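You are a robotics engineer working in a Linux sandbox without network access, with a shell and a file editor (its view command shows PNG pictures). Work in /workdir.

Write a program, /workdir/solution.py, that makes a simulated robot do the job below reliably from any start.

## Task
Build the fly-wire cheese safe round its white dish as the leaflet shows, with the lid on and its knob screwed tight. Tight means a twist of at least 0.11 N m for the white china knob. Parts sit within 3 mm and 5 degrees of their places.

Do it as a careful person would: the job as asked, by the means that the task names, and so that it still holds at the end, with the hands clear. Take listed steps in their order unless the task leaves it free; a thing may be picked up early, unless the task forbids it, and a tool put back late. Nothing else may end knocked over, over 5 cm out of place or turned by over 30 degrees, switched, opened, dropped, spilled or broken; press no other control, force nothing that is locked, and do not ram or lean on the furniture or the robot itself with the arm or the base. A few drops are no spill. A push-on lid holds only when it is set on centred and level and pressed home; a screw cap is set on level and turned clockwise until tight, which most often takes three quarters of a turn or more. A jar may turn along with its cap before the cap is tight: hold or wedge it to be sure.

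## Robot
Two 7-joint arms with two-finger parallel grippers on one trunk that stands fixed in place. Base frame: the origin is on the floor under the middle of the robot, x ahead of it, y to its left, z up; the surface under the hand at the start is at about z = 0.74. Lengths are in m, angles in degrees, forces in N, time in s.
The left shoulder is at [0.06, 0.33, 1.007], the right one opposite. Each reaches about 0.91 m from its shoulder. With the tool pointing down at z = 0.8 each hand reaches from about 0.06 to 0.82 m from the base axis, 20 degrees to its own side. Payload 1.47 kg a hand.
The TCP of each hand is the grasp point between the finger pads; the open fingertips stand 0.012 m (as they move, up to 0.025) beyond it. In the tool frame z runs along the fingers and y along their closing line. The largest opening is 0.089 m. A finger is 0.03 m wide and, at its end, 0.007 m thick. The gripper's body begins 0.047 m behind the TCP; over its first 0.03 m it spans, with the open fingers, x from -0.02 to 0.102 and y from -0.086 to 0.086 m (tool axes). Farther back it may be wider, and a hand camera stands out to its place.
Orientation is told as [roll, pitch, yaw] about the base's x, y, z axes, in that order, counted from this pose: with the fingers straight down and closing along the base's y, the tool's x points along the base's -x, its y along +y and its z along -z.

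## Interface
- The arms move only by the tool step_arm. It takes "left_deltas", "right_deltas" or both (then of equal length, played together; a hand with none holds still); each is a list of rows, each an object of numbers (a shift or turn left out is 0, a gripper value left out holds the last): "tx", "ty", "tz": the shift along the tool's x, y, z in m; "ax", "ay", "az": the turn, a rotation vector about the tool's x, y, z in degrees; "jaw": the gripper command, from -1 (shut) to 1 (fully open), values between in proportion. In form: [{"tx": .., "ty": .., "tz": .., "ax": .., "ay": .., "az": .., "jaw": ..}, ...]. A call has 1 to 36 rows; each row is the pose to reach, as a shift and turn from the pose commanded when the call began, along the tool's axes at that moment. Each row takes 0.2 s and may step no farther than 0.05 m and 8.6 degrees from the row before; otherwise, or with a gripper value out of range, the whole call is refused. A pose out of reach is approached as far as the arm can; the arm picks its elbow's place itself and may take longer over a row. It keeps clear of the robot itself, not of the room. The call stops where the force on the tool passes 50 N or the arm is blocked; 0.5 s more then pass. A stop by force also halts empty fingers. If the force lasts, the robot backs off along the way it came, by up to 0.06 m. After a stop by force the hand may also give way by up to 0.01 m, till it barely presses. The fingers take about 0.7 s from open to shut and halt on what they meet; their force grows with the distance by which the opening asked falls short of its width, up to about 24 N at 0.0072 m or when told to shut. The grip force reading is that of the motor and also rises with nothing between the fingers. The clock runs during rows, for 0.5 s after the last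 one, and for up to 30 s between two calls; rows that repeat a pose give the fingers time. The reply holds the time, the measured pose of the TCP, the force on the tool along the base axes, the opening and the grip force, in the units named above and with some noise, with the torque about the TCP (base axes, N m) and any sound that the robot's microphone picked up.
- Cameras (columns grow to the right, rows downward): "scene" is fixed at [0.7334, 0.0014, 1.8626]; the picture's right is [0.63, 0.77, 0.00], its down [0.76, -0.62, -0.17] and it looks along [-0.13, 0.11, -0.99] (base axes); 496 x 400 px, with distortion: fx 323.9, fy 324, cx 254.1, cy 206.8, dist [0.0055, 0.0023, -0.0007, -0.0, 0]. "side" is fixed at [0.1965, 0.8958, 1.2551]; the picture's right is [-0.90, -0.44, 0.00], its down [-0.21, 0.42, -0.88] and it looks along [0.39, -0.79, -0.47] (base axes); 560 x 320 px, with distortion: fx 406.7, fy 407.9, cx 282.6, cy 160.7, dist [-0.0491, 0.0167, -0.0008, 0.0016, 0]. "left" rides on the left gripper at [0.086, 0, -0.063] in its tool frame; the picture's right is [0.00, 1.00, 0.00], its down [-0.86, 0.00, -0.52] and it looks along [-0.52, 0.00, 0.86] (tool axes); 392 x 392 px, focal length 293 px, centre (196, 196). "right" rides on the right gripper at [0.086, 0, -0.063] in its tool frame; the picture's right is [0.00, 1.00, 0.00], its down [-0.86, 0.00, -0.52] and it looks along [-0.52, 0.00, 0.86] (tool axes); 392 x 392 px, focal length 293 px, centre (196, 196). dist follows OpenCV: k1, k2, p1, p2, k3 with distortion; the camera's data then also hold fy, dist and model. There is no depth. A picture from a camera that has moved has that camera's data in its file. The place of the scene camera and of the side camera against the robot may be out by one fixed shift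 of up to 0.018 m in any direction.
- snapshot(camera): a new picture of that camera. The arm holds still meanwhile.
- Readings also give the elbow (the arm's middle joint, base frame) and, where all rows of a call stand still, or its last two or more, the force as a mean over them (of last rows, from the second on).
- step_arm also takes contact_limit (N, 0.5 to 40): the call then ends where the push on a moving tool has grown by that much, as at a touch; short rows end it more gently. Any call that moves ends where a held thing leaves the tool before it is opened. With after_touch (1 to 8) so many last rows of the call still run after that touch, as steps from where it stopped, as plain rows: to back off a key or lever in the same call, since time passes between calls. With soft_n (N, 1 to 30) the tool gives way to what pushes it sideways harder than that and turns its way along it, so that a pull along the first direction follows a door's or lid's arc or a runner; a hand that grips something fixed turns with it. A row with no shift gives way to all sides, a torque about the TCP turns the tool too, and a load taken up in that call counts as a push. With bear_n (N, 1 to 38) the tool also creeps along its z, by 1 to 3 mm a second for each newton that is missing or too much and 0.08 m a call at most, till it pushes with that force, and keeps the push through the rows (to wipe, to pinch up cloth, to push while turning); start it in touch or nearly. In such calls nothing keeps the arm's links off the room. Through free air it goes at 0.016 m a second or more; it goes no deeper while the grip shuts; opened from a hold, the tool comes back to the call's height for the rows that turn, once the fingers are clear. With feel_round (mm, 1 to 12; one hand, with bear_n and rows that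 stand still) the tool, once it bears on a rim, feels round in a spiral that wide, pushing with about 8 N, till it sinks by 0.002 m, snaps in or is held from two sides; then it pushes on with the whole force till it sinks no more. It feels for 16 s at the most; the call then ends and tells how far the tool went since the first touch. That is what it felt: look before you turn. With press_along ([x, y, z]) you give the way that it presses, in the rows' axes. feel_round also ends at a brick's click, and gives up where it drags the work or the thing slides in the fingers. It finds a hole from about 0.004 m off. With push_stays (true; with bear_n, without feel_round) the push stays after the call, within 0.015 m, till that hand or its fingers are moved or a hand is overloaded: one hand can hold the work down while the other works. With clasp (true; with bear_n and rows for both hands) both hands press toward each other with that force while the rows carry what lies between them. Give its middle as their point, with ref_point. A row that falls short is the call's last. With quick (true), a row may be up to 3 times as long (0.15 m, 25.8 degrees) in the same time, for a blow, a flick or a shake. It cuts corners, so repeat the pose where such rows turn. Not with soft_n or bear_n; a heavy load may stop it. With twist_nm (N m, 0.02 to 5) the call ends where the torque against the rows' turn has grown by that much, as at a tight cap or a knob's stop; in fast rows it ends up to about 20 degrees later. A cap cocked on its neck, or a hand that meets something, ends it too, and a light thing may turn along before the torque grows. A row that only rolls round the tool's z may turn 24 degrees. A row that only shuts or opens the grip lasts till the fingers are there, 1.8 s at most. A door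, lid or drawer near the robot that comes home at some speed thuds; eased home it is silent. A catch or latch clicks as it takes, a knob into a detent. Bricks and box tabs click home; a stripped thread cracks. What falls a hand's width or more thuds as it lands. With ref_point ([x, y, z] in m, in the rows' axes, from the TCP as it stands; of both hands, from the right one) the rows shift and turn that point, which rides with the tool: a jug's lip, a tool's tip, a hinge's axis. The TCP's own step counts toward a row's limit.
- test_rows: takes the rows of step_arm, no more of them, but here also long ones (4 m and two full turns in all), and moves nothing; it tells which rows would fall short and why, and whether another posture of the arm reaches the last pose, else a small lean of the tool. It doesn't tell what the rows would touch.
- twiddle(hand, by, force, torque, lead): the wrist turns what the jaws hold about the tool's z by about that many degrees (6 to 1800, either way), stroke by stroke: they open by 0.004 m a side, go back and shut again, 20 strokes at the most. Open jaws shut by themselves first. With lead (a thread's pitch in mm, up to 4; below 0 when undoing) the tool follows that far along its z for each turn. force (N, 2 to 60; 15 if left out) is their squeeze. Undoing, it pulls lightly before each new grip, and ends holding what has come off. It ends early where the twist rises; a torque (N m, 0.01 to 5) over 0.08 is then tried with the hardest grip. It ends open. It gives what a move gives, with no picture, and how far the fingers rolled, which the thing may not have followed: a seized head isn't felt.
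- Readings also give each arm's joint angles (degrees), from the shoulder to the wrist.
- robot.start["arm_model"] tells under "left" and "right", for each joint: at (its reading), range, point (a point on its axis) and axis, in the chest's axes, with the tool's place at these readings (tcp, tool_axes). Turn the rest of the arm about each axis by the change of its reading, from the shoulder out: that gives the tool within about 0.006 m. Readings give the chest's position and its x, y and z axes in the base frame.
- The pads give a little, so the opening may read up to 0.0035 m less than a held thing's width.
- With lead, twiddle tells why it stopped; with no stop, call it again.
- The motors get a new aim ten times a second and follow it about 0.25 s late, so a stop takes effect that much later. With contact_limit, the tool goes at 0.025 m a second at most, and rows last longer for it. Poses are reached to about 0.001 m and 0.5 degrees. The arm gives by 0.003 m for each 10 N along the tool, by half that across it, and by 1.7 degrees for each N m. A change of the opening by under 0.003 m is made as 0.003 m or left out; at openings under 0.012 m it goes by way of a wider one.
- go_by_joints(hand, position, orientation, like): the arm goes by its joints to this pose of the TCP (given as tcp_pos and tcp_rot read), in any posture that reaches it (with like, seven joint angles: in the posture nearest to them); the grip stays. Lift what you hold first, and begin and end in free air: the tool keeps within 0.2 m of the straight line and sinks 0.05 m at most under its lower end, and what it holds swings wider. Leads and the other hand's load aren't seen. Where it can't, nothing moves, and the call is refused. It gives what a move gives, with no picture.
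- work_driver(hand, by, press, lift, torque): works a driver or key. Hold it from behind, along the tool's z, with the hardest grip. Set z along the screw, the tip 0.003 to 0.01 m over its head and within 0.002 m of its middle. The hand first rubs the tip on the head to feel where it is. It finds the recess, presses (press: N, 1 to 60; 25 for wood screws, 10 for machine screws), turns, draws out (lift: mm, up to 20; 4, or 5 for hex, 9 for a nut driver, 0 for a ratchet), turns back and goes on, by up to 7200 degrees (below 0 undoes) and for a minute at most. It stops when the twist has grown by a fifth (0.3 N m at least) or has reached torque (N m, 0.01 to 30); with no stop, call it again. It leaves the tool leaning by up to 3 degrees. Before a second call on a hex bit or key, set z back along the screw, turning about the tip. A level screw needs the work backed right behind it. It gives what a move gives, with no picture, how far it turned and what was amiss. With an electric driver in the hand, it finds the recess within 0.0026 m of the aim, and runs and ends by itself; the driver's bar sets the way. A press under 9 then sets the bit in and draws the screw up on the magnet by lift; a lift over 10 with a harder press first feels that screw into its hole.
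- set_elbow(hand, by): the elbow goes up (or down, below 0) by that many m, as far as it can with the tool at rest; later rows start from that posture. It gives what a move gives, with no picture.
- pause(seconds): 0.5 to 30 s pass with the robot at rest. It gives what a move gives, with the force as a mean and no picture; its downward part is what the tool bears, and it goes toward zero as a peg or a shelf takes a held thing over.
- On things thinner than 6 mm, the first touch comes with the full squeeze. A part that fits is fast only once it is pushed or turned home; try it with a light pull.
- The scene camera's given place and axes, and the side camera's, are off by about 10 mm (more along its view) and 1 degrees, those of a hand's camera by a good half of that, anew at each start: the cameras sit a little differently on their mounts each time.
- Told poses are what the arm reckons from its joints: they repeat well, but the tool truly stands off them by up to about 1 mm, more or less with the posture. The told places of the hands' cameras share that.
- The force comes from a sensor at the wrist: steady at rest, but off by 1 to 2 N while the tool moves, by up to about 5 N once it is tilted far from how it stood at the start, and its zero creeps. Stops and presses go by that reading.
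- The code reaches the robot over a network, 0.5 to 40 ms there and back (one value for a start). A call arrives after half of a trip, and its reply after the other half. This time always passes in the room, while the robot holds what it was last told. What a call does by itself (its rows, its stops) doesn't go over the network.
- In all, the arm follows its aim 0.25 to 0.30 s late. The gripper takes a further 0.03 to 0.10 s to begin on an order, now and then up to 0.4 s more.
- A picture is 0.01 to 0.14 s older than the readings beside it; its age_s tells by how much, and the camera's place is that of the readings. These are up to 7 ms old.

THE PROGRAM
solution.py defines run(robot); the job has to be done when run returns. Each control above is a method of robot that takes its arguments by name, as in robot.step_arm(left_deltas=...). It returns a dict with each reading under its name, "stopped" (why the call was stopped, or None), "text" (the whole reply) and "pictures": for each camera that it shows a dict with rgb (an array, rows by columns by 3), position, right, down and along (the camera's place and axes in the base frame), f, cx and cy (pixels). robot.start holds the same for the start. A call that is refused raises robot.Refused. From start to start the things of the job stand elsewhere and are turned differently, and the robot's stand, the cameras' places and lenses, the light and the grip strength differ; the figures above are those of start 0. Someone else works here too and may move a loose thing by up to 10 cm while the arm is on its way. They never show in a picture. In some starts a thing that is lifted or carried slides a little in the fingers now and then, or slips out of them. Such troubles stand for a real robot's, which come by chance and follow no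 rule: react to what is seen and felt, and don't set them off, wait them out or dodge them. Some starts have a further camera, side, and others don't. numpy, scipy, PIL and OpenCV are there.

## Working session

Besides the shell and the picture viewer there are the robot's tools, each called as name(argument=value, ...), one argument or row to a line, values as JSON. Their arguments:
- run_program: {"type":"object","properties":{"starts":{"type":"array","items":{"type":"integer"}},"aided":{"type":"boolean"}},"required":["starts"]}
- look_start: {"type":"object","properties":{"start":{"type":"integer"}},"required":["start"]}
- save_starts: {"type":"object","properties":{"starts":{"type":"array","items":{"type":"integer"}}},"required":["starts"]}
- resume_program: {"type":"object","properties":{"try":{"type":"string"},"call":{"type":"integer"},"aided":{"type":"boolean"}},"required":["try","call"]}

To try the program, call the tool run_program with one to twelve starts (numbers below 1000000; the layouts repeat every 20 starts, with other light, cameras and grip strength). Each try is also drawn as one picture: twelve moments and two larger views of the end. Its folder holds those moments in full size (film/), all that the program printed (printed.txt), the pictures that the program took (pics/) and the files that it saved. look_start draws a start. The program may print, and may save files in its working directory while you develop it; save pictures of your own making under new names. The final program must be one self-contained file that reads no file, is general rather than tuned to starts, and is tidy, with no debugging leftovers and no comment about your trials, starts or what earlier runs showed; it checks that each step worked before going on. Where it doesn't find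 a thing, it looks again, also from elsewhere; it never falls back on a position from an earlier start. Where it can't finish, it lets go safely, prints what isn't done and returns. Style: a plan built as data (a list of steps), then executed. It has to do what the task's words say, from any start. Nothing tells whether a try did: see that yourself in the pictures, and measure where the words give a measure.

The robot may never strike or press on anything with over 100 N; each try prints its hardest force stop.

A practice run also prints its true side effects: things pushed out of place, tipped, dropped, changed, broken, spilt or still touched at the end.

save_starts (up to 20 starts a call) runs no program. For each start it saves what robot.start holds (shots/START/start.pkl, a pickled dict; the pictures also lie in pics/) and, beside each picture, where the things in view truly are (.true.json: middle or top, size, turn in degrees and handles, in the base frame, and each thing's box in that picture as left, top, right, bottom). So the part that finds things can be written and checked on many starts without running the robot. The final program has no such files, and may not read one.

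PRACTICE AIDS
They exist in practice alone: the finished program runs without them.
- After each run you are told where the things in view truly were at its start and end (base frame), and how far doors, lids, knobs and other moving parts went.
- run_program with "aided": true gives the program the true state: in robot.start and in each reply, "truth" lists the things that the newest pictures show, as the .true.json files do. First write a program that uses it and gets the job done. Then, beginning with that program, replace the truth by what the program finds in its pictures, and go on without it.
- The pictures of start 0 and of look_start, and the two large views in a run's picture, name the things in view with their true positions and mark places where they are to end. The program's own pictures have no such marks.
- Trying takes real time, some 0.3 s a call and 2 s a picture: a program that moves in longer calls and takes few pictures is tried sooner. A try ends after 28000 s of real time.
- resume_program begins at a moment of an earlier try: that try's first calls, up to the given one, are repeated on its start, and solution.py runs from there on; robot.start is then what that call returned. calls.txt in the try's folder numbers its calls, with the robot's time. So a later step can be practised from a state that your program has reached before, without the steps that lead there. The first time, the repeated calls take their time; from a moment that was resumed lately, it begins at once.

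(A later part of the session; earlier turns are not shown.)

```bash
cd /workdir && cat src/00_head.py src/10_shapes.py src/20_vision.py src/30_search.py
```

```text
"""Builds the fly-wire cheese safe: dish, four posts, four panels, top frame, lid and knob.

Things are found by their colours and then measured by fitting their edges to the pictures of the
hand cameras. Grips and ways are chosen for reach and clearance. Lengths are in m, angles in degrees.
"""
from functools import cache
from itertools import product

import cv2
import numpy as np
from scipy.spatial.transform import Rotation

TABLE = 0.74
UP = np.array([0.0, 0.0, 1.0])


class Trouble(Exception):
    """A step has not worked."""


# ---------------------------------------------------------------------------------------- poses

def pose(x=0.0, y=0.0, z=0.0, yaw=0.0, pitch=0.0, roll=0.0):
    """The 4 x 4 matrix of a shift and of turns about x, y and z."""
    (cy, cp, cr), (sy, sp, sr) = (f(np.radians([yaw, pitch, roll])) for f in (np.cos, np.sin))
    return np.array([[cy * cp, cy * sp * sr - sy * cr, cy * sp * cr + sy * sr, x],
                     [sy * cp, sy * sp * sr + cy * cr, sy * sp * cr - cy * sr, y],
                     [-sp, cp * sr, cp * cr, z],
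                     [0.0, 0.0, 0.0, 1.0]])


def inverse(m):
    out = np.eye(4)
    out[:3, :3] = m[:3, :3].T
    out[:3, 3] = -m[:3, :3].T @ m[:3, 3]
    return out


def carry(m, points):
    return np.asarray(points) @ m[:3, :3].T + m[:3, 3]


def shifted(m, by):
    out = m.copy()
    out[:3, 3] += by
    return out


def unit(v):
    return v / np.maximum(np.linalg.norm(v, axis=-1, keepdims=True), 1e-12)


def yaw_of(m):
    return np.degrees(np.arctan2(m[1, 0], m[0, 0]))


def pitch_of(m):
    return np.degrees(np.arctan2(m[0, 2], m[2, 2]))


def apart(a, b):
    """The distance and the angle between two poses."""
    cosine = (np.trace(a[:3, :3].T @ b[:3, :3]) - 1) / 2
    return np.linalg.norm(a[:3, 3] - b[:3, 3]), np.degrees(np.arccos(np.clip(cosine, -1, 1)))


def spread(low, high, step):
    return np.linspace(low, high, max(2, int(np.ceil(abs(high - low) / step)) + 1))


# --------------------------------------------------------------------------------------- shapes

def rectangle(hx, hy, x=0.0, y=0.0):
    return [(x + hx, y + hy), (x - hx, y + hy), (x - hx, y - hy), (x + hx, y - hy)]


def circle(radius, sides, x=0.0, y=0.0):
    radius /= np.cos(np.pi / sides)
    return [(x + radius * np.cos(a), y + radius * np.sin(a)) for a in np.arange(sides) * 2 * np.pi / sides]


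class Shape:
    """What a camera sees of a thing (edges and round flanks) and the blocks that it fills."""

    def __init__(self, colour, spacing=0.004, rounding=0.0004, hollow=False, smooth=False):
        self.colour, self.spacing, self.rounding, self.hollow, self.smooth = colour, spacing, rounding, hollow, smooth
        self.edges = np.zeros((0, 4, 3))
        self.flanks = np.zeros((0, 4))
        self.blocks = np.zeros((0, 2, 3))

    def edge(self, a, b, face, other):
        """An edge between two faces, each given as its normal times its width."""
        a, b = np.array(a, float), np.array(b, float)
        length = np.linalg.norm(b - a)
        count = max(1, int(round((length - 0.002) / self.spacing)))
        rows = [[a + (b - a) * (0.5 + ((i + 0.5) / count - 0.5) * (1 - 0.002 / length)), unit(b - a), face, other]
                for i in range(count)]
        self.edges = np.concatenate([self.edges, rows])
        return self

    def mark(self, a, b, face):
        """A line that shows wherever one face does."""
        return self.edge(a, b, face, face)

    def prism(self, outline, low, high, parts="top", brim=0.02):
        """Edges of an upright prism; a clockwise outline makes a hole."""
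        corners = np.c_[outline, np.zeros(len(outline))]
        sides = np.roll(corners, -1, 0) - corners
        normals = unit(np.cross(sides, UP))
        for i, (corner, side, normal) in enumerate(zip(corners, sides, normals)):
            if "top" in parts:
                self.edge(corner + high * UP, corner + side + high * UP, brim * UP, normal * (high - low))
            if "foot" in parts:
                self.edge(corner + low * UP, corner + side + low * UP, -brim * UP, normal * (high - low))
            if "sides" in parts and np.cross(sides[i - 1], side)[2] > 0:
                self.edge(corner + low * UP, corner + high * UP, normal * np.linalg.norm(side),
                          normals[i - 1] * np.linalg.norm(sides[i - 1]))
        return self

    def flank(self, profile):
        """A surface of revolution from (radius, height) points, foot first."""
        rows = []
        for (r0, z0), (r1, z1) in zip(profile, profile[1:]):
            count = max(1, int(np.hypot(r1 - r0, z1 - z0) / 0.0015))
            rows += [[r0 + (r1 - r0) * t, z0 + (z1 - z0) * t, *unit(np.array([z1 - z0, r0 - r1]))]
                     for t in (np.arange(count) + 0.5) / count]
        self.flanks = np.concatenate([self.flanks, rows])
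        return self

    def block(self, hx, hy, low, high, x=0.0, y=0.0):
        self.blocks = np.concatenate([self.blocks, [[[x, y, (low + high) / 2], [hx, hy, (high - low) / 2]]]])
        return self

    def disc(self, radius, low, high):
        for angle in np.radians([20, 45, 70]):
            self.block(radius * np.cos(angle), radius * np.sin(angle), low, high)
        return self

    def corners(self, place):
        """The corners of each block."""
        return carry(place, self.blocks[:, :1] + self.blocks[:, 1:] * np.array(list(product((-1, 1), repeat=3))))

    def skeleton(self):
        """Points along the edges of the blocks."""
        grids = [np.array(list(product(*[spread(-h, h, 0.012) for h in half]))) for _, half in self.blocks]
        return np.concatenate([middle + grid[np.isclose(np.abs(grid), half).sum(1) >= 2]
                               for (middle, half), grid in zip(self.blocks, grids)])

    def outline(self, eye, focal):
        """Points and directions of the lines that show to an eye given in the shape's frame."""
        point, along, face, other = self.edges.transpose(1, 0, 2)
        view = unit(eye - point)
        slant = np.linalg.norm(np.cross(along, view), axis=1)
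        scale = focal / np.linalg.norm(eye - point, axis=1) / np.maximum(slant, 0.05)
        widths = np.array([(face * view).sum(1), (other * view).sum(1)]) * scale
        shown = (widths > 2.5).any(0) & ~((widths > 0.5) & (widths < 2.5)).any(0) & (slant > 0.15)
        if self.smooth:
            shown = (widths.prod(0) < 0) & (slant > 0.15)
        corner = (unit(face) + unit(other)) / (1 + (unit(face) * unit(other)).sum(1, keepdims=True))
        across = unit(np.cross(along, view))
        across *= np.sign((across * corner).sum(1, keepdims=True))
        bulge = np.where((widths > 0).all(0)[:, None], unit(corner), across)
        points, ways = [(point + self.rounding * (bulge - corner))[shown]], [along[shown]]
        radius, height, out, up = self.flanks.T
        cosine = (radius - up * (eye[2] - height) / np.maximum(out, 1e-6)) / max(np.hypot(*eye[:2]), 1e-6)
        for sign in (-1, 1):
            angle = np.arctan2(eye[1], eye[0]) + sign * np.arccos(np.clip(cosine, -1, 1))
            point = np.c_[radius * np.cos(angle), radius * np.sin(angle), height]
            normal = np.c_[out * np.cos(angle), out * np.sin(angle), up]
            points.append(point[np.abs(cosine) < 1])
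            ways.append(unit(np.cross(normal, eye - point))[np.abs(cosine) < 1])
        return np.concatenate(points), np.concatenate(ways)


BASE_TOP, RECESS_DEPTH, RECESS_RADIUS, PITCH = 0.022, 0.006, 0.0305, 0.072
POST_LENGTH, TENON, PEG = 0.105, 0.016, 0.01
PANEL_HALF, PANEL_HEIGHT, BEVEL = 0.0665, 0.1045, 0.00135
FRAME_TOP, PLUG, PLATE_TOP, BOSS_TOP, STUD_TOP = 0.014, 0.007, 0.015, 0.027, 0.039
DISH_RADIUS, DISH_TOP = 0.0472, 0.0282
CORNERS = [(-PITCH, -PITCH), (PITCH, -PITCH), (PITCH, PITCH), (-PITCH, PITCH)]
RACK_ENTRY = 0.016
SLOTS = {"post": [pose(x, 0, 0.022) for x in (-0.081, -0.027, 0.027, 0.081)],
         "panel": [pose(0, y, 0.006) for y in (-0.069, -0.023, 0.023, 0.069)]}


def make_shapes():
    base = Shape("oak").prism(rectangle(0.09, 0.09), 0, BASE_TOP).block(0.09, 0.09, 0, BASE_TOP)
    base.prism(circle(RECESS_RADIUS, 32)[::-1], BASE_TOP - RECESS_DEPTH, BASE_TOP)
    frame = Shape("oak").prism(rectangle(0.085, 0.085), 0, FRAME_TOP).prism(rectangle(0.06, 0.06)[::-1], 0, FRAME_TOP)
    for x, y in CORNERS:
        base.spacing = 0.002
        base.prism(rectangle(0.0062, 0.0062, x, y)[::-1], 0, BASE_TOP)
        frame.prism(circle(0.0038, 8, x, y)[::-1], 0, FRAME_TOP)
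    for side in (-0.0725, 0.0725):
        frame.block(0.085, 0.0125, 0, FRAME_TOP, y=side).block(0.0125, 0.085, 0, FRAME_TOP, x=side)

    half, groove, floor = 0.01, 0.0036, 0.005
    section = [(-half, -half), (half, -half), (half, -groove), (floor, -groove), (floor, groove), (half, groove),
               (half, half), (groove, half), (groove, floor), (-groove, floor), (-groove, half), (-half, half)]
    post = Shape("oak", 0.0015, 0.0002).prism(section, 0, POST_LENGTH, "top foot")
    post.prism(rectangle(0.0058, 0.0058), -TENON, 0, "foot")
    post.spacing = 0.006
    post.prism(section, 0, POST_LENGTH, "sides").block(half, half, 0, POST_LENGTH)
    post.flank([(0.0035, POST_LENGTH + 0.001), (0.0035, POST_LENGTH + 0.007), (0.002, POST_LENGTH + PEG)])
    post.block(0.003, 0.003, POST_LENGTH, POST_LENGTH + PEG).block(0.0058, 0.0058, -TENON, 0)

    thick = 0.003
    panel = Shape("green", 0.004, 0.0008).block(PANEL_HALF, thick, 0, PANEL_HEIGHT)
    for y in (-thick, thick):
        for z, up in ((0, -1), (PANEL_HEIGHT, 1)):
            panel.edge((-PANEL_HALF, y, z), (PANEL_HALF, y, z), 2 * thick * up * UP, (0, 30 * y, 0))
    panel.prism(rectangle(PANEL_HALF, thick), 0, PANEL_HEIGHT, "sides")
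    for sign in (-1, 1):
        panel.spacing = 0.0005
        for x in (PANEL_HALF - BEVEL, 0.05475, 0.0534):
            panel.mark((sign * x, -thick, PANEL_HEIGHT), (sign * x, thick, PANEL_HEIGHT), (-sign * 0.025, 0, 0.1))
        x, z = sign * PANEL_HALF, PANEL_HEIGHT - BEVEL
        panel.spacing = 0.00015
        panel.mark((x, -thick, z), (x, thick, z), (sign * 0.1, 0, -0.25))
        panel.mark((x, -thick, BEVEL), (x, thick, BEVEL), (sign * 0.1, 0, 0))

    lid = Shape("green", 0.004, 0.0015, smooth=True).prism(rectangle(0.075, 0.075), PLUG, PLATE_TOP, "top foot")
    lid.flank([(0.012, PLATE_TOP + 0.001), (0.012, BOSS_TOP - 0.001)])
    lid.flank([(0.003, BOSS_TOP + 0.001), (0.003, STUD_TOP - 0.002)])
    lid.block(0.075, 0.075, PLUG, PLATE_TOP).block(0.059, 0.059, 0, PLUG)
    lid.block(0.009, 0.009, PLATE_TOP, BOSS_TOP).block(0.002, 0.002, BOSS_TOP, STUD_TOP)

    dish = Shape("white", rounding=0, hollow=True).prism(circle(DISH_RADIUS, 48), 0.008, DISH_TOP)
    dish.prism(circle(0.0253, 24), -0.02, 0.0064)
    dish.block(0.021, 0.021, 0, 0.008).disc(DISH_RADIUS - 0.001, 0.008, DISH_TOP)

    knob = Shape("white", 0.002, 0.0005).prism(circle(0.0109, 32), 0, 0.0145, "foot")
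    knob.prism(circle(0.016, 40), 0.0157, 0.0214, "foot").flank([(0.0109, 0.001), (0.0109, 0.012)])
    dome = [(0.0163 * np.cos(a) ** 0.68, 0.0214 + 0.008 * np.sin(a) ** 0.92) for a in np.linspace(0, 1.5, 40)]
    knob.flank([(0.016, 0.0167)] + dome).block(0.008, 0.008, 0, 0.0145).disc(0.0155, 0.0145, 0.025)

    post_rack = Shape("brown", 0.005).prism(rectangle(0.1, 0.03), 0, 0.022).block(0.1, 0.03, 0, 0.022)
    panel_rack = Shape("brown", 0.005).prism(rectangle(0.08, 0.085), 0, 0.02).block(0.08, 0.085, 0, 0.02)
    leaflet = Shape("paper")
    for height in np.arange(0.01, 0.27, 0.02):
        leaflet.block(0.0075, 0.21, height - 0.01, height + 0.01, x=0.7 * height)
    safe = Shape("green").block(0.082, 0.082, 0, BASE_TOP + POST_LENGTH + FRAME_TOP)
    return dict(base=base, frame=frame, post=post, panel=panel, lid=lid, dish=dish, knob=knob, safe=safe,
                post_rack=post_rack, panel_rack=panel_rack, leaflet=leaflet)


SHAPES = make_shapes()
WIDEST = 0.0887


def fingertip(opening):
    """How far the fingertips stand beyond the TCP."""
    return np.interp(opening, [0, 0.012, 0.025, 0.04, 0.06, 0.075, WIDEST],
                     [0.0245, 0.0253, 0.0253, 0.0242, 0.0213, 0.0174, 0.0123])


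def finger_shape(opening):
    """The two fingers, in the tool's frame."""
    shape, tip, half = Shape("black", 0.0015, 0), fingertip(opening), opening / 2
    for sign in (-1, 1):
        inner, outer, inward = sign * half, sign * (half + 0.0069), (0, -sign * 0.03, 0)
        shape.edge((-0.014, inner, tip - 0.036), (-0.014, inner, tip - 0.005), inward, (-0.03, 0, 0))
        shape.edge((-0.01, inner, tip - 0.002), (0.01, inner, tip - 0.002), inward, 0.03 * UP)
        shape.edge((0.0165, outer, tip - 0.016), (0.0165, outer, tip - 0.004), (0.03, 0, 0), (0, sign * 0.03, 0))
        shape.block(0.0168, 0.0042, tip - 0.046, tip + 0.002, y=sign * (half + 0.0034))
        shape.block(0.012, 0.004, tip - 0.05, tip - 0.004, y=sign * (half + 0.01))
        shape.block(0.02, 0.014, tip - 0.065, tip - 0.042, y=sign * (half + 0.016))
    return shape


# ------------------------------------------------------------------------------------- pictures

class Picture:
    """A picture from the camera of an arm, with the things that the arm carried in it."""

    def __init__(self, data, arm, load=()):
        self.rgb, self.arm, self.tool = np.asarray(data["rgb"]), arm, arm.place
        self.focal, self.centre = data["f"], np.array([data["cx"], data["cy"]]) - 0.5
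        self.fingers, self.load = finger_shape(arm.opening), {thing: thing.place for thing in load}
        colours = cv2.cvtColor(self.rgb.astype(np.float32), cv2.COLOR_RGB2YCrCb) * np.float32([1, 2, 2])
        self.colours = cv2.GaussianBlur(colours, (0, 0), 0.7)
        steps = np.linalg.norm(self.colours[1:] - self.colours[:-1], axis=2)
        self.grain = max(1.0, float(np.median(steps)))

    @property
    def camera(self):
        return self.tool @ self.arm.mount

    def hand(self, without=()):
        """The fingers and their load, as (shape, pose) pairs."""
        return [(self.fingers, self.tool)] + [(t.shape, place) for t, place in self.load.items() if t not in without]

    def pixels(self, seen):
        """Where points given in the camera's frame show."""
        return seen[..., :2] / np.maximum(seen[..., 2:], 1e-3) * self.focal + self.centre

    def project(self, points):
        return self.pixels(carry(inverse(self.camera), points))

    def inside(self, pixels, border=2):
        return ((pixels > border) & (pixels < np.array(self.rgb.shape[1::-1]) - 1 - border)).all(-1)

    def edges(self, pixels, normals, reach):
        """Across lines, at half pixels out to `reach`: where the colour's steps lie, and how steep they are."""
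        offsets = np.arange(-reach - 1, reach + 1.25, 0.5)
        line = pixels[:, None] + normals[:, None] * offsets[:, None]
        along = (normals[:, ::-1] * (-1, 1))[:, None]
        runs = sum(sample(self.colours, line + k * along, cv2.INTER_CUBIC) for k in (-1.2, 0, 1.2)) / 3
        steep = np.linalg.norm(runs[:, 2:] - runs[:, :-2], axis=2) / self.grain
        left, middle, right = steep[:, :-2], steep[:, 1:-1], steep[:, 2:]
        exact = np.clip(0.25 * (left - right) / np.minimum(left - 2 * middle + right, -1e-6), -0.5, 0.5)
        return offsets[2:-2] + exact, middle * (middle >= right) * (middle > left)


def clearness(steep):
    return np.clip((steep - 1.3) / 2, 0, 1)


def sample(image, pixels, way=cv2.INTER_LINEAR):
    pixels = np.clip(pixels, -1e4, 1e4).astype(np.float32)
    return cv2.remap(image, pixels[..., 0], pixels[..., 1], way, borderMode=cv2.BORDER_REPLICATE)


def hidden(points, eye, things):
    """Which points lie behind the blocks of (shape, pose) pairs."""
    covered = np.zeros(len(points), bool)
    for shape, place in things:
        back = inverse(place)
        start = carry(back, points)
        way = carry(back, eye) - start
        way = np.where(np.abs(way) < 1e-9, 1e-9, way)[:, None]
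        middle, half = shape.blocks[:, 0] - start[:, None], shape.blocks[:, 1] - 0.0006
        a, b = (middle - half) / way, (middle + half) / way
        enter, leave = np.minimum(a, b).max(2), np.maximum(a, b).min(2)
        covered |= ((leave > np.maximum(enter, 0)) & (enter < 1)).any(1)
    return covered


class Fit:
    """Fits shapes to the edges in pictures.

    `layout(x)` gives a (picture, camera, shape, pose) row for each sight, and `doubt` tells how far
    each entry of x may be from zero. `cover` tells, for each picture, what else may hide something.
    """

    def __init__(self, layout, doubt, cover, search=True):
        self.layout, self.doubt, self.cover = layout, np.array(doubt, float), cover
        self.x = np.zeros(len(self.doubt))
        self.support, self.count = 0.0, 0
        for width in (1.0, 0.35) if search else ():
            self.scan(width)
        for reach in (3.0, 2.0, 1.5, 1.5):
            self.refine(reach)

    @property
    def merit(self):
        """By how many points the lines on edges outweigh those that are not."""
        return (self.support - 0.6) * self.count

    @property
    def nearness(self):
        """The share of the lines that have an edge within about a millimetre."""
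        near = []
        for (picture, pixels, normals, _), (_, camera, _, place) in zip(self.lines(), self.layout(self.x)):
            if len(pixels):
                offsets, steep = picture.edges(pixels, normals, 4)
                leeway = 0.8 + 0.001 * picture.focal / apart(camera, place)[0]
                near.extend((clearness(steep) * (np.abs(offsets) < leeway)).max(1))
        return np.mean(near)

    def lines(self):
        """The lines in view: picture, pixels, normals and how far each entry of x moves them."""
        rows = self.layout(self.x)
        steps = [self.layout(self.x + step) for step in np.diag(self.doubt * 1e-3)]
        for i, (picture, camera, shape, place) in enumerate(rows):
            points, ways = shape.outline(carry(inverse(place), camera[:3, 3]), picture.focal)
            things = [(s, p) for other, _, s, p in rows if other is picture] + self.cover[picture]
            if shape is not picture.fingers:
                things = [(s, p) for s, p in things if not (shape.hollow and s is shape)]
                shown = ~hidden(carry(place, points), camera[:3, 3], things)
                points, ways = points[shown], ways[shown]
            seen = inverse(camera) @ place
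            shown = picture.inside(picture.pixels(carry(seen, points)), 3)
            points, ways = points[shown], ways[shown]
            pixels = picture.pixels(carry(seen, points))
            normals = unit(picture.pixels(carry(seen, points + 1e-4 * ways)) - pixels)[:, ::-1] * (-1, 1)
            moved = [picture.pixels(carry(inverse(step[i][1]) @ step[i][3], points)) for step in steps]
            yield picture, pixels, normals, np.array([((m - pixels) * normals).sum(1) for m in moved]).T * 1e3

    def scan(self, width):
        """Tries many values of x at once and keeps the one that lays most lines on edges."""
        lines = [line for line in self.lines() if len(line[1])]
        if not lines:
            return
        slopes = np.concatenate([line[3] for line in lines]).astype(np.float32)
        reach = int(np.clip(2.5 * width * np.percentile(np.linalg.norm(slopes, axis=1), 90), 3, 60))
        steep = np.concatenate([picture.edges(pixels, normals, reach)[1] for picture, pixels, normals, _ in lines])
        pick = np.arange(0, len(steep), 1 + len(steep) // 400)
        marks = np.pad(clearness(steep[pick]) * (0.7 + 0.3 * steep[pick] / (steep[pick] + 6)), ((0, 0), (8, 8)))
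        index = np.arange(marks.shape[1])
        random, now = np.random.default_rng(0), self.x / self.doubt
        best = np.zeros((1, len(now)))
        for size, blur in ((1.0, 0.06), (0.4, 0.035), (0.15, 0.02), (0.05, 0.01), (0.02, 0.005)):
            tries = random.normal(size=(4000, len(now))) * size * width + best[random.integers(len(best), size=4000)]
            tries = np.concatenate([best, tries]).astype(np.float32)
            bell = np.exp(-0.5 * ((index - index[:, None]) / max(1.2, 2 * blur * reach)) ** 2)
            near = np.minimum(marks @ bell, 1).astype(np.float32)
            at = np.clip(np.rint(2 * (tries @ slopes[pick].T + reach) + 8), 0, len(index) - 1).astype(int)
            score = near[np.arange(len(pick)), at].mean(1) - 0.003 * ((tries + now) ** 2).sum(1)
            best = tries[np.argsort(-score)[:40]]
        self.x = self.x + best[0] * self.doubt

    def refine(self, reach):
        """Moves the lines onto the nearest edges, by robust least squares."""
        slopes, misses, found = [], [], []
        for picture, pixels, normals, slope in self.lines():
            if len(pixels):
                offsets, steep = picture.edges(pixels, normals, reach)
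                at = np.arange(len(pixels)), (np.sqrt(steep) * np.exp(-(offsets / (reach + 0.5)) ** 2)).argmax(1)
                misses.append(offsets[at])
                found.append(clearness(steep[at]))
                slopes.append(slope)
        if not slopes:
            return
        slopes, misses, found = map(np.concatenate, (slopes, misses, found))
        now, step = self.x / self.doubt, np.zeros(len(self.x))
        for _ in range(6):
            weights = 2 * found / (1 + ((misses - slopes @ step) / (0.25 * reach)) ** 2)
            normal = slopes.T @ (weights[:, None] * slopes) + np.eye(len(step))
            step = np.linalg.solve(normal, slopes.T @ (weights * misses) - now)
        self.x = self.x + step * self.doubt
        good = found * (np.abs(misses - slopes @ step) < 0.8)
        self.support, self.count = good.mean(), len(good)
# ---------------------------------------------------------------------------- finding by colour

CELL = 0.004
GRID = np.array([[(x, y, TABLE) for y in np.arange(-0.76, 0.76, CELL)] for x in np.arange(0.15, 1.15, CELL)])
# Warmth, greenness and brightness against the table's, and how much each of them varies.
COLOURS = {"oak": ((0.42, 0.04, 0.0), (0.12, 0.06, 0.35)), "green": ((-0.06, 0.16, -0.1), (0.12, 0.06, 0.4)),
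           "brown": ((0.23, 0.0, -0.4), (0.11, 0.05, 0.18)), "white": ((0.05, 0.0, 0.25), (0.06, 0.04, 0.12)),
           "paper": ((0.09, 0.0, 0.25), (0.05, 0.03, 0.15)), "table": ((0.0, 0.0, 0.0), (0.05, 0.03, 0.3))}


def tints(picture):
    """The warmth, greenness and brightness of each pixel against those of the table round it."""
    red, green, blue = np.moveaxis(np.log(cv2.GaussianBlur(picture.rgb.astype(np.float32), (0, 0), 0.8) + 6), -1, 0)
    tint = np.stack([red - blue, green - (red + blue) / 2, (red + green + blue) / 3], -1)
    plain = tint[tint[..., 2] > np.percentile(tint[..., 2], 90) - 0.6]
    plain = plain[plain[:, 1] < np.percentile(plain[:, 1], 75)]
    tint -= np.median(plain[plain[:, 0] < np.percentile(plain[:, 0], 40)], axis=0)
    bare = (np.abs(tint) < (0.03, 0.03, 0.5)).all(-1).astype(np.float32)
    tint[..., 2] -= cv2.GaussianBlur(bare * tint[..., 2], (0, 0), 25) / (cv2.GaussianBlur(bare, (0, 0), 25) + 0.02)
    return tint


def uncovered(picture, things):
    """Which pixels show none of the (shape, pose) pairs."""
    mask = np.ones(picture.rgb.shape[:2], np.float32)
    for shape, place in list(things) + picture.hand():
        for corners in picture.project(shape.corners(place)):
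            cv2.fillConvexPoly(mask, cv2.convexHull(np.clip(corners, -2000, 2000).astype(np.int32)), 0)
    return cv2.erode(mask, np.ones((5, 5)))


class Overview:
    """Maps of the table's colours from pictures taken high above it, without the things that are known."""

    def __init__(self, pictures, known=()):
        self.views = [(picture, tints(picture), uncovered(picture, known)) for picture in pictures]
        self.table = np.ones(GRID.shape[:2], bool)
        bare = self.likeness("table") - 0.25
        for axis in (0, 1, 0):
            sums = np.r_[0, np.cumsum((bare * self.table.any(1 - axis, keepdims=True)).sum(axis))]
            end = np.argmax(sums - np.minimum.accumulate(sums))
            run = (np.arange(len(sums) - 1) >= sums[:end + 1].argmin()) & (np.arange(len(sums) - 1) < end)
            self.table = self.table.any(1 - axis, keepdims=True) & np.expand_dims(run, axis)

    def leave_out(self, things):
        self.views = [(picture, tint, mask * uncovered(picture, things)) for picture, tint, mask in self.views]

    def likeness(self, colour, height=0.0):
        """How well each cell, taken at a height over the table, matches a colour; 0 where it was not seen."""
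        middle, width = map(np.float32, COLOURS[colour])
        total, weight = 0.0, 0.05
        for picture, tint, mask in self.views:
            pixels = picture.project(GRID + height * UP)
            seen = sample(mask, pixels) * picture.inside(pixels)
            total = total + seen * sample(np.exp(-0.5 * (((tint - middle) / width) ** 2).sum(-1)), pixels)
            weight = weight + seen
        return (total / weight).astype(np.float32)

    def candidates(self, things, yaws, count=3):
        """The best (score, pose) pairs for a group of (shape, pose) pairs that stands on the table."""
        maps, best, best_yaw = {}, np.full(GRID.shape[:2], -1.0), np.zeros(GRID.shape[:2])
        for yaw in yaws:
            score = 0
            for layer, kernel in stencils([(shape, pose(yaw=yaw) @ place) for shape, place in things]).items():
                if layer not in maps:
                    maps[layer] = self.likeness(*layer)
                score = score + cv2.filter2D(maps[layer], -1, kernel, borderType=cv2.BORDER_CONSTANT)
            best_yaw[score > best] = yaw
            best = np.maximum(best, score)
        found, best = [], np.where(self.table, best, -1)
        for _ in range(count):
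            at = np.unravel_index(best.argmax(), best.shape)
            found.append((best[at], pose(*GRID[at], best_yaw[at])))
            best[np.linalg.norm(GRID - GRID[at], axis=2) < 0.03] = -1
        return found


def stencils(things):
    """For each colour and height in a group's top view, a filter that weighs its patch against the brim round it."""
    tops = sorted(((corners[:, 2].max(), shape.colour, corners[:, :2]) for shape, place in things
                   for corners in shape.corners(place)), key=lambda top: top[0])
    half = int(max(np.abs(outline).max() for _, _, outline in tops) / CELL) + 5
    layers, labels = [], np.full((2 * half + 1, 2 * half + 1), -1, np.int32)
    for height, colour, outline in tops:
        layer = colour, round(height / 0.015) * 0.015
        layers += [layer] * (layer not in layers)
        hull = cv2.convexHull(np.rint((outline[:, ::-1] / CELL + half) * 16).astype(np.int32))
        cv2.fillConvexPoly(labels, hull, layers.index(layer), shift=4)
    filters, total = {}, 0.0
    for i, layer in enumerate(layers):
        patch = labels == i
        alike = np.isin(labels, [j for j, other in enumerate(layers) if other[0] == layer[0]])
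        brim = cv2.dilate(patch.astype(np.uint8), np.ones((9, 9))) * ~alike
        if brim.any() and layer[1] < 0.2:
            weight = min(patch.sum(), brim.sum())
            filters[layer], total = (patch / patch.sum() - brim / brim.sum()) * weight, total + weight
    return {layer: np.float32(kernel / total) for layer, kernel in filters.items()}
```

```bash
cd /workdir && cat src/40_geometry.py src/50_arm.py src/55_parts.py src/60_scene.py
```

```text
# --------------------------------------------------------------------------- reach and clearance

SHOULDERS = {"left": np.array([0.06, 0.33, 1.007]), "right": np.array([0.06, -0.33, 1.007])}
SENSES = {"left": np.array([-1, 1, -1, 1, -1, 1, -1]), "right": np.ones(7)}
LINKS = [(0, 0, 0), (0, 0, 0.293), (0.0525, 0, 0), (-0.0775, 0, 0.3425), (0, 0, 0), (-0.076, 0, 0.097), (0, 0, 0.15)]
DOWN = np.diag([-1.0, 1.0, -1.0, 1.0])
MOUNT, FOCAL = pose(0.086, 0, -0.063, 90, 0, -31.15), 293
PARKING = (0, -42, 0, 125, 0, 60, 0)


def turns(axis, angles):
    """The 4 x 4 matrices of turns about one axis."""
    cos, sin = np.cos(np.radians(angles)), np.sin(np.radians(angles))
    i, j = (axis + 1) % 3, (axis + 2) % 3
    out = np.tile(np.eye(4), (len(cos), 1, 1))
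    out[:, i, i] = out[:, j, j] = cos
    out[:, j, i], out[:, i, j] = sin, -sin
    return out


def link_frames(side, joints):
    """The frame at the end of each link for rows of joint angles; the last one is the tool's."""
    frames = [pose(*SHOULDERS[side])]
    for i, angles in enumerate((np.atleast_2d(joints) * SENSES[side]).T):
        frames.append(frames[-1] @ turns(2 - i % 2, angles) @ pose(*LINKS[i]))
    return frames[1:-1] + [frames[-1] @ pose(yaw=180)]


def solve(side, tools):
    """Elbow-up joint angles for poses of the tool, and the reach to spare (below 0: out of reach)."""
    tools = np.reshape(tools, (-1, 4, 4))
    along = tools[:, :3, 2]
    flange = tools[:, :3, 3] - (LINKS[5][2] + LINKS[6][2]) * along - SHOULDERS[side]
    upper, fore = np.hypot(LINKS[2][0], LINKS[1][2]), np.hypot(LINKS[3][0], LINKS[3][2])
    forearm = unit(flange * (1, 1, 0))
    for _ in range(14):
        wrist = flange + LINKS[5][0] * unit(forearm - (forearm * along).sum(1, keepdims=True) * along)
        span = np.linalg.norm(wrist, axis=1)
        heading, slope = np.arctan2(wrist[:, 1], wrist[:, 0]), np.arccos(wrist[:, 2] / span)
        bends = [np.arccos(np.clip((a * a + span * span - b * b) / (2 * a * span), -1, 1))
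                 for a, b in ((upper, fore), (fore, upper))]
        lift = slope - bends[0] - np.arctan2(LINKS[2][0], LINKS[1][2])
        dip = slope + bends[1] - np.arctan2(LINKS[3][0], LINKS[3][2])
        before, forearm = forearm, np.c_[np.sin(dip) * np.cos(heading), np.sin(dip) * np.sin(heading), np.cos(dip)]
    joints = np.degrees(np.c_[heading, lift, 0 * lift, dip - lift, np.zeros((len(tools), 3))])
    rest = (turns(2, joints[:, 0]) @ turns(1, np.degrees(dip))).transpose(0, 2, 1) @ tools
    joints[:, 4:] = np.degrees(np.c_[np.arctan2(rest[:, 1, 2], rest[:, 0, 2]), np.arccos(np.clip(rest[:, 2, 2], -1, 1)),
                                     np.arctan2(-rest[:, 2, 1], rest[:, 2, 0])])
    within = ((np.abs(joints) < (100, 100, 1, 165, 100, 150, 160)).all(1) & (joints[:, 5] > 20)
              & (np.linalg.norm(forearm - before, axis=1) < 0.01))
    return joints * SENSES[side], np.where(within, upper + fore - span, -1.0)


def strain(joints, spare):
    """A cost for postures near the arm's limits."""
    limits = np.maximum(np.abs(joints) - (70, 70, 0, 140, 30, 120, 130), 0).sum(1) + np.maximum(40 - joints[:, 5], 0)
    return limits / 40 + np.maximum(0.03 - spare, 0) / 0.02


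def hand_balls(opening):
    """Balls (x, y, z, radius) that fill the hand and its camera, in the tool's frame."""
    tip, half = fingertip(opening), opening / 2
    balls = [(0, 0, -0.09, 0.04), (0, 0, -0.13, 0.045), (0, 0, -0.18, 0.05), (0, 0, -0.235, 0.055),
             (0.088, 0, -0.08, 0.028), (0.085, 0, -0.12, 0.018), (0.06, 0, -0.145, 0.02)]
    for sign in (-1, 1):
        balls += [(x, sign * (half + 0.0035), tip - z, 0.0035)
                  for x in (-0.0125, 0, 0.0125) for z in (0.0035, 0.013, 0.026)]
        balls += [(x, sign * (half + 0.008), tip - z, 0.008) for x in (-0.008, 0.008) for z in (0.026, 0.04)]
        balls += [(0, sign * (half + 0.018), tip - 0.058, 0.018), (0, sign * (half / 2 + 0.035), -0.068, 0.025)]
    return np.array(balls)


def arm_balls(side, joints, riders):
    """The middles and radii of balls that fill the arm, and of `riders` on its tool, for rows of joint angles."""
    frames = link_frames(side, joints)
    shoulder, elbow, wrist, flange = (frames[i][:, :3, 3] for i in (0, 2, 3, 5))
    links = [a + (b - a) * t for a, b in ((shoulder, elbow), (elbow, wrist)) for t in (0.35, 0.7, 1.0)] + [flange]
    riding = riders[:, :3] @ frames[6][:, :3, :3].transpose(0, 2, 1) + frames[6][:, None, :3, 3]
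    return np.concatenate([np.stack(links, 1), riding], 1), np.r_[[0.085] * 6, 0.05, riders[:, 3]]


class Obstacles:
    """The blocks of (shape, pose) pairs."""

    def __init__(self, things):
        blocks = [(inverse(place @ pose(*middle)), half) for shape, place in things for middle, half in shape.blocks]
        self.backs = np.array([back[:3] for back, _ in blocks], np.float32).reshape(-1, 3, 4)
        self.halves = np.array([half for _, half in blocks], np.float32).reshape(-1, 3)

    def gaps(self, middles, radii):
        """The least gap to any block for each row of balls."""
        points = middles.astype(np.float32)
        least = np.full(points.shape[:2], 1.0, np.float32)
        for back, half in zip(self.backs, self.halves):
            over = np.abs(points @ back[:, :3].T + back[:, 3]) - half
            outside = np.maximum(over, 0)
            least = np.minimum(least, np.sqrt(np.einsum("ijk,ijk->ij", outside, outside)) + np.minimum(over.max(2), 0))
        return (least - radii).min(1)


def between(a, b, shares):
    """Poses on the straight way from a to b."""
    turn = Rotation.from_matrix(a[:3, :3].T @ b[:3, :3]).as_rotvec()
    out = np.tile(np.eye(4), (len(shares), 1, 1))
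    out[:, :3, :3] = a[:3, :3] @ Rotation.from_rotvec(np.outer(shares, turn)).as_matrix()
    out[:, :3, 3] = a[:3, 3] + np.outer(shares, b[:3, 3] - a[:3, 3])
    return out


def raised(side, tool, by):
    """The tool's pose lifted, and drawn toward the shoulder as far as its reach asks."""
    inward = unit((SHOULDERS[side] - tool[:3, 3]) * (1, 1, 0))
    tries = np.array([shifted(tool, by * UP + step * inward) for step in np.arange(0, 0.2, 0.005)])
    return tries[np.argmax(solve(side, tries)[1] > 0.008)]


def view_pose(mount, target, distance, heading, slant):
    """The tool's pose for a look at a point, from the side of `heading`, `slant` off the vertical."""
    return pose(*target, heading, slant) @ pose(0, 0, distance, -90, 0, 180) @ inverse(mount)


# ------------------------------------------------------------------------------------------ arms

class Arm:
    """One arm: its readings, the pose that it was last told to take and its camera's place on the tool."""

    def __init__(self, robot, side):
        self.robot, self.side, self.mount = robot, side, MOUNT
        self.parking = np.array(PARKING, float)
        self.read(robot.start)
        self.aim = self.place

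    def read(self, reply):
        roll, pitch, yaw = reply[self.side + "_tcp_rot"]
        self.place = pose(*reply[self.side + "_tcp_pos"], yaw, pitch, roll) @ DOWN
        self.joints, self.force, self.torque = (np.array(reply[f"{self.side}_{name}"], float)
                                                for name in ("joint angles", "contact_force", "wrist_torque"))
        self.opening, self.stopped = reply[self.side + "_opening"], reply.get("stopped")

    @property
    def wrist(self):
        """The last joint's angle, counted about the tool's z."""
        return SENSES[self.side][6] * self.joints[6]

    def play(self, rows, goal, **options):
        """Plays rows that lead to `goal`; tells whether they ran to their end."""
        self.read(self.robot.step_arm(**{self.side + "_deltas": rows}, **options))
        arrived = not self.stopped and "bear_n" not in options and apart(self.place, goal)[0] < 0.005
        self.aim = goal if arrived else self.place
        return arrived

    def slide(self, goal, step=0.02, turn=6.0, **options):
        """Moves straight to a pose; tells whether it got there."""
        way = inverse(self.aim) @ goal
        twist = Rotation.from_matrix(way[:3, :3]).as_rotvec(degrees=True)
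        count = int(np.clip(np.ceil(max(np.linalg.norm(way[:3, 3]) / step, np.linalg.norm(twist) / turn)), 1, 36))
        rows = [dict(zip(("tx", "ty", "tz", "ax", "ay", "az"), map(float, np.r_[way[:3, 3], twist] * (i + 1) / count)))
                for i in range(count)]
        return self.play(rows, goal, **options)

    def roll(self, angle, step, sink=0.0, **options):
        """Turns about the tool's z while it advances along it."""
        count = max(1, int(np.ceil(abs(angle) / step)))
        rows = [{"az": float(angle * (i + 1) / count), "tz": float(sink * (i + 1) / count)} for i in range(count)]
        return self.play(rows, self.aim @ pose(z=sink, yaw=angle), **options)

    def bear(self, force, **options):
        """Presses straight down."""
        self.play([{}] * 8, self.aim, bear_n=force, press_along=(-self.aim[2, :3]).tolist(), **options)

    def swing(self, joints):
        """Goes to a posture by the joints or, where that is refused, along the same way in rows."""
        goal = link_frames(self.side, joints)[-1][0]
        angles = Rotation.from_matrix((goal @ DOWN)[:3, :3]).as_euler("xyz", degrees=True)
        for _ in range(3):
            try:
                self.read(self.robot.go_by_joints(hand=self.side, position=goal[:3, 3].tolist(),
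                                                  orientation=angles.tolist(), like=list(map(float, joints))))
            except self.robot.Refused:
                for tool in link_frames(self.side, np.linspace(self.joints, joints, 8))[-1][1:]:
                    self.slide(tool)
                    if self.stopped:
                        break
            self.aim = self.place if self.stopped else goal
            if self.stopped or np.abs(self.joints - joints).max() < 15:
                break

    def jaws(self, opening):
        self.play([{"jaw": float(np.clip(2 * opening / WIDEST - 1, -1, 1))}] * 2, self.aim)

    def rest(self, seconds=0.5):
        self.read(self.robot.pause(seconds=seconds))

    def snapshot(self):
        self.rest()
        return self.robot.snapshot(camera=self.side)["pictures"][self.side]
# ----------------------------------------------------------------------------- how parts are held

class Handling:
    """How a kind of part is gripped and where it belongs.

    `pinches` are the tool's poses, in the part's frame, at the point that the pads close on; the TCP is
    `depth` behind it. The tool may take `tilts` about its closing line, each with a shift of that point.
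    The jaws come `opening` wide and read `width` on the part, which may then sit off by `slack`.
    Its `seats` are poses on the part of kind `holder`, at any of its `turns`; it meets them `entry` above.
    """

    def __init__(self, pinches, depth, tilts, opening, width, slack, holder=None, seats=(), entry=0.0, turns=(0,)):
        self.depth, self.opening, self.width, self.slack = depth, opening, width, np.array(slack)
        self.holder, self.seats, self.entry = holder, list(seats), entry
        self.turns = np.array([pose(yaw=yaw) for yaw in turns])
        options = list(product(pinches, (0, 180), tilts))
        self.grips = np.array([pinch @ pose(yaw=flip) @ pose(*tilts[tilt], pitch=tilt) @ pose(z=-depth)
                               for pinch, flip, tilt in options])
        tilts = np.array([tilt for _, _, tilt in options])
        self.upright = tilts == 0
        # A tilt that brings the camera over the part shows less of it.
        self.costs = (tilts / 25) ** 2 + np.maximum(tilts, 0) / 12


def about(pinch, step, end=360):
    """A pinch turned about the part's upright axis."""
    return [pose(yaw=yaw) @ pinch @ DOWN for yaw in range(0, end, step)]


def both_ways(rises):
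    """Tilts to either side, each with the rise that keeps the finger's corner clear."""
    return {sign * tilt: (0, 0, -rise) for tilt, rise in rises.items() for sign in (1, -1)}


QUARTERS, ANY_WAY, STRAIGHT = range(0, 360, 90), range(0, 360, 30), {0: (0, 0, 0)}
HANDLING = {
    "base": Handling(about(pose(0, -0.0583, 0.0167), 90), 0.0213, STRAIGHT, 0.075, 0.0597, [0] * 6),
    "dish": Handling(about(pose(0, -0.0415, 0.017, roll=20), 20), 0.0253, STRAIGHT, 0.022, 0.0072,
                     [0.002, 0.001, 0.003, 2, 2, 3], "base", [pose(z=BASE_TOP - RECESS_DEPTH)], RECESS_DEPTH, ANY_WAY),
    "post": Handling(about(pose(z=0.094), 90, 180), 0.006, both_ways({0: 0, 20: 0, 35: 0}), 0.035, 0.02,
                     [0.0005, 0.0002, 0.003, 0.3, 2, 0.3],
                     "base", [pose(yaw=yaw) @ pose(-PITCH, -PITCH, BASE_TOP) for yaw in QUARTERS], TENON),
    "panel": Handling(about(pose(z=0.096), 360), 0.006, {-t: (0.008 + 0.0008 * t, 0, 0) for t in (0, 8, 15, 22, 30)},
                      0.025, 0.006, [0, 0.0002, 0.003, 0.2, 2, 0.2],
                      "base", [pose(yaw=yaw) @ pose(0, -PITCH, BASE_TOP) for yaw in QUARTERS], POST_LENGTH, (0, 180)),
    "frame": Handling(about(pose(0, -0.0725, 0.0075), 90), 0.02, both_ways({0: 0, 20: 0.003}), 0.04, 0.025,
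                      [0.001, 0.0003, 0.003, 0.4, 2, 1], "base", [pose(z=BASE_TOP + POST_LENGTH)], PEG, QUARTERS),
    "lid": Handling(about(pose(z=0.0215), 30, 180), 0.02, both_ways({0: 0, 20: 0.004, 30: 0.005}), 0.04, 0.024,
                    [0.0015, 0.0002, 0.003, 2, 2, 0.5], "frame", [pose(z=FRAME_TOP - PLUG)], PLUG, QUARTERS),
    "knob": Handling(about(pose(z=0.019), 30, 180), 0.01, both_ways({0: 0, 20: 0.004, 35: 0.005, 50: 0.006}),
                     0.05, 0.0316, [0.001, 0.0002, 0.003, 0, 2, 1.5],
                     "lid", [pose(z=BOSS_TOP + 0.0063)], 0.005, ANY_WAY),
}
# --------------------------------------------------------------------------------- what is known

class Thing:
    """A thing and its pose on what holds it: another thing, an arm or, with None, the table."""

    def __init__(self, kind, holder=None, local=None):
        self.kind, self.shape, self.holder, self.local = kind, SHAPES[kind], holder, local
        self.rack, self.seat = holder, None

    @property
    def place(self):
        return self.local if self.holder is None else self.holder.place @ self.local

    def put(self, holder, place):
        self.holder, self.local = holder, place if holder is None else inverse(holder.place) @ place

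    def chain(self):
        """This thing and what bears it, down to an arm or None."""
        return [self] + (self.holder.chain() if isinstance(self.holder, Thing) else [self.holder])

    @property
    def root(self):
        return self.chain()[-2]


def pairs(things, origin=np.eye(4)):
    return [(thing.shape, inverse(origin) @ thing.place) for thing in things]


# What stands on the table, in the order of the search, and the turn after which it looks the same.
KIT = {"base": 90, "frame": 90, "lid": 90, "panel_rack": 180, "post_rack": 180, "leaflet": 36, "dish": 0, "knob": 0}
ON_TABLE = np.array([0.003, 0.003, 0, 1.5, 0, 0])
IN_SEAT = np.array([0.001, 0.001, 0.0015, 1, 1, 1])


class Scene:
    """The arms, the things and the wall, as far as they are known."""

    def __init__(self, robot):
        self.arms = [Arm(robot, side) for side in ("left", "right")]
        self.things = [Thing(kind) for kind in KIT]
        for kind, slots in SLOTS.items():
            self.things += [Thing(kind, self.one(kind + "_rack"), slot) for slot in slots]
        self.table, self.wall, self.homes, self.calibrated = None, -1.0, {}, False

    def all(self, kind):
        return [thing for thing in self.things if thing.kind == kind]

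    def one(self, kind):
        return self.all(kind)[0]

    def group(self, holder):
        """A thing with all that it bears, or all that an arm holds."""
        return [thing for thing in self.things if holder in thing.chain()]

    def standing(self, without=()):
        return [thing for thing in self.group(None) if thing.root.local is not None and thing not in without]

    def other(self, arm):
        return self.arms[1 - self.arms.index(arm)]

    def room(self):
        """The table and the wall beside it, with the switch on the wall."""
        room = Shape("table").block(0.5, 1.0, TABLE - 0.5, TABLE - 0.003, x=0.7)
        room.block(1.5, 0.2, 0, 2, y=self.wall - 0.2).block(1.5, 0.2, 1.08, 1.22, y=self.wall - 0.185)
        return [(room, np.eye(4))]

    def obstacles(self, arm, without=(), more=()):
        other, body = self.other(arm), Shape("white")
        middles, radii = arm_balls(other.side, other.parking, hand_balls(WIDEST))
        for (x, y, z), radius in zip(middles[0][radii > 0.02], radii[radii > 0.02]):
            body.block(radius, radius, z - radius, z + radius, x, y)
        return Obstacles(pairs(self.standing(without)) + self.room() + [(body, np.eye(4)), *more])

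    def riders(self, arm):
        """Balls that fill the hand and what it holds, even if that slides down a little, in the tool's frame."""
        balls = [hand_balls(arm.opening)]
        for (shape, place), sag in product(pairs(self.group(arm), arm.place), (0, 0.01)):
            points = carry(place @ pose(z=-sag), shape.skeleton())
            balls.append(np.c_[points, np.zeros(len(points))])
        return np.concatenate(balls)

    def look(self, arm):
        return Picture(arm.snapshot(), arm, self.group(arm))

    def cover(self, pictures, without):
        return {picture: pairs(self.standing(without)) + picture.hand(without) for picture in pictures}

    def measure(self, pictures, thing, doubt, pivot=None, search=True, by=None):
        """Fits a thing by moving it about `pivot` (in its holder's frame); it is judged `by` all that it bears."""
        judged, doubt = by or self.group(thing), np.asarray(doubt, float)
        pivot, rest = (thing.local, np.eye(4)) if pivot is None else (pivot, inverse(pivot) @ thing.local)

        def layout(x):
            move = np.zeros(6)
            move[doubt > 0] = x
            thing.local = pivot @ pose(*move) @ rest
            return [(picture, picture.camera, *pair) for pair in pairs(judged) for picture in pictures]

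        fit = Fit(layout, doubt[doubt > 0], self.cover(pictures, judged), search)
        layout(fit.x)
        return fit

    def confirm(self, pictures, thing, doubt, pivot=None, by=None, widths=(0, 1, 3), drops=(), sure=0.55):
        """Measures a thing, near its pose, more widely and lower by `drops`; if it is not there, it keeps its pose."""
        start, best, found = thing.local, 0.0, None
        for width, drop in [(width, 0.0) for width in widths] + [(1, drop) for drop in drops]:
            if best < 0.95:
                thing.local = start @ pose(z=-drop)
                fit = self.measure(pictures, thing, max(width, 1) * np.asarray(doubt), pivot, width > 0, by)
                better = fit.count > 12 and fit.support > best + 0.015 * width + 2 * drop
                if better and (fit.support > sure + 0.015 * width or (width < 2 and fit.nearness > 0.65)):
                    best, found = fit.support, thing.local
        thing.local = start if found is None else found
        return found is not None

    def stands(self, pictures, thing):
        """Measures a thing on the table in the pictures of the nearer arm, or else in those of the other."""
        arms = sorted(self.arms, key=lambda arm: np.linalg.norm(SHOULDERS[arm.side] - thing.place[:3, 3]))
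        return any(self.confirm([p for p in pictures if p.arm is arm], thing, ON_TABLE) for arm in arms)

    def search(self, pictures, roughly=False):
        """Measures all that stands on the table, and finds what is not where it was; tells what is missing."""
        roots = [thing for thing in self.things if thing.holder is None]
        lost = [root for root in roots if root.local is None or not self.stands(pictures, root)]
        overview = Overview(pictures, pairs(thing for thing in self.standing() if thing.root not in lost))
        if self.table is None:
            self.table = GRID[overview.table].min(0)[:2], GRID[overview.table].max(0)[:2]
            self.wall = self.table[0][1] - 0.012
        missing = []
        for root in lost:
            before, half = root.local, KIT.get(root.kind, 360) / 2
            root.local = np.eye(4)
            yaws = np.arange(-half, half + 1, 3 if root.kind == "leaflet" else 6)
            yaws += 0 if before is None else yaw_of(before)
            for _, root.local in overview.candidates(pairs(self.group(root)), yaws):
                if roughly or root.kind == "leaflet" or self.stands(pictures, root):
                    overview.leave_out(pairs(self.group(root)))
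                    if before is not None and apart(before, root.local)[0] > 0.02:
                        self.homes[root] = root.local
                    break
            else:
                root.local = before
                if any(thing.kind in HANDLING for thing in self.group(root)):
                    missing.append(root.kind)
        return missing

    def calibrate(self, pictures, things=()):
        """Finds a camera's place on its tool from its pictures of the fingers and of flat things on the table."""
        arm, best = pictures[0].arm, None
        starts = [MOUNT @ pose(*shift) for shift in product((0, -0.006, 0.006), (0, -0.006, 0.006), (0, -0.008, 0.008))]
        doubt = [0.001, 0.001, 0.001] if things else [0.003, 0.003, 0.005]
        for start in [arm.mount] * 3 if things else starts:
            def layout(x):
                moved = [(thing.shape, thing.place @ pose(dx, dy, 0, yaw))
                         for thing, (dx, dy, yaw) in zip(things, x[6:].reshape(-1, 3))]
                return [(picture, picture.tool @ start @ pose(*x[:6]), *pair)
                        for picture in pictures for pair in moved + [(picture.fingers, picture.tool)]]

            fit = Fit(layout, doubt + [0.4] * 3 + [0.003, 0.003, 2] * len(things), self.cover(pictures, things))
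            if best is None or fit.merit > best.merit:
                best, arm.mount = fit, start @ pose(*fit.x[:6])
            if best.support > 0.85:
                return
            doubt = [2 * entry for entry in doubt] if things else doubt
        if best.support < 0.7:
            raise Trouble(f"the {arm.side} camera's pictures do not fit")
```

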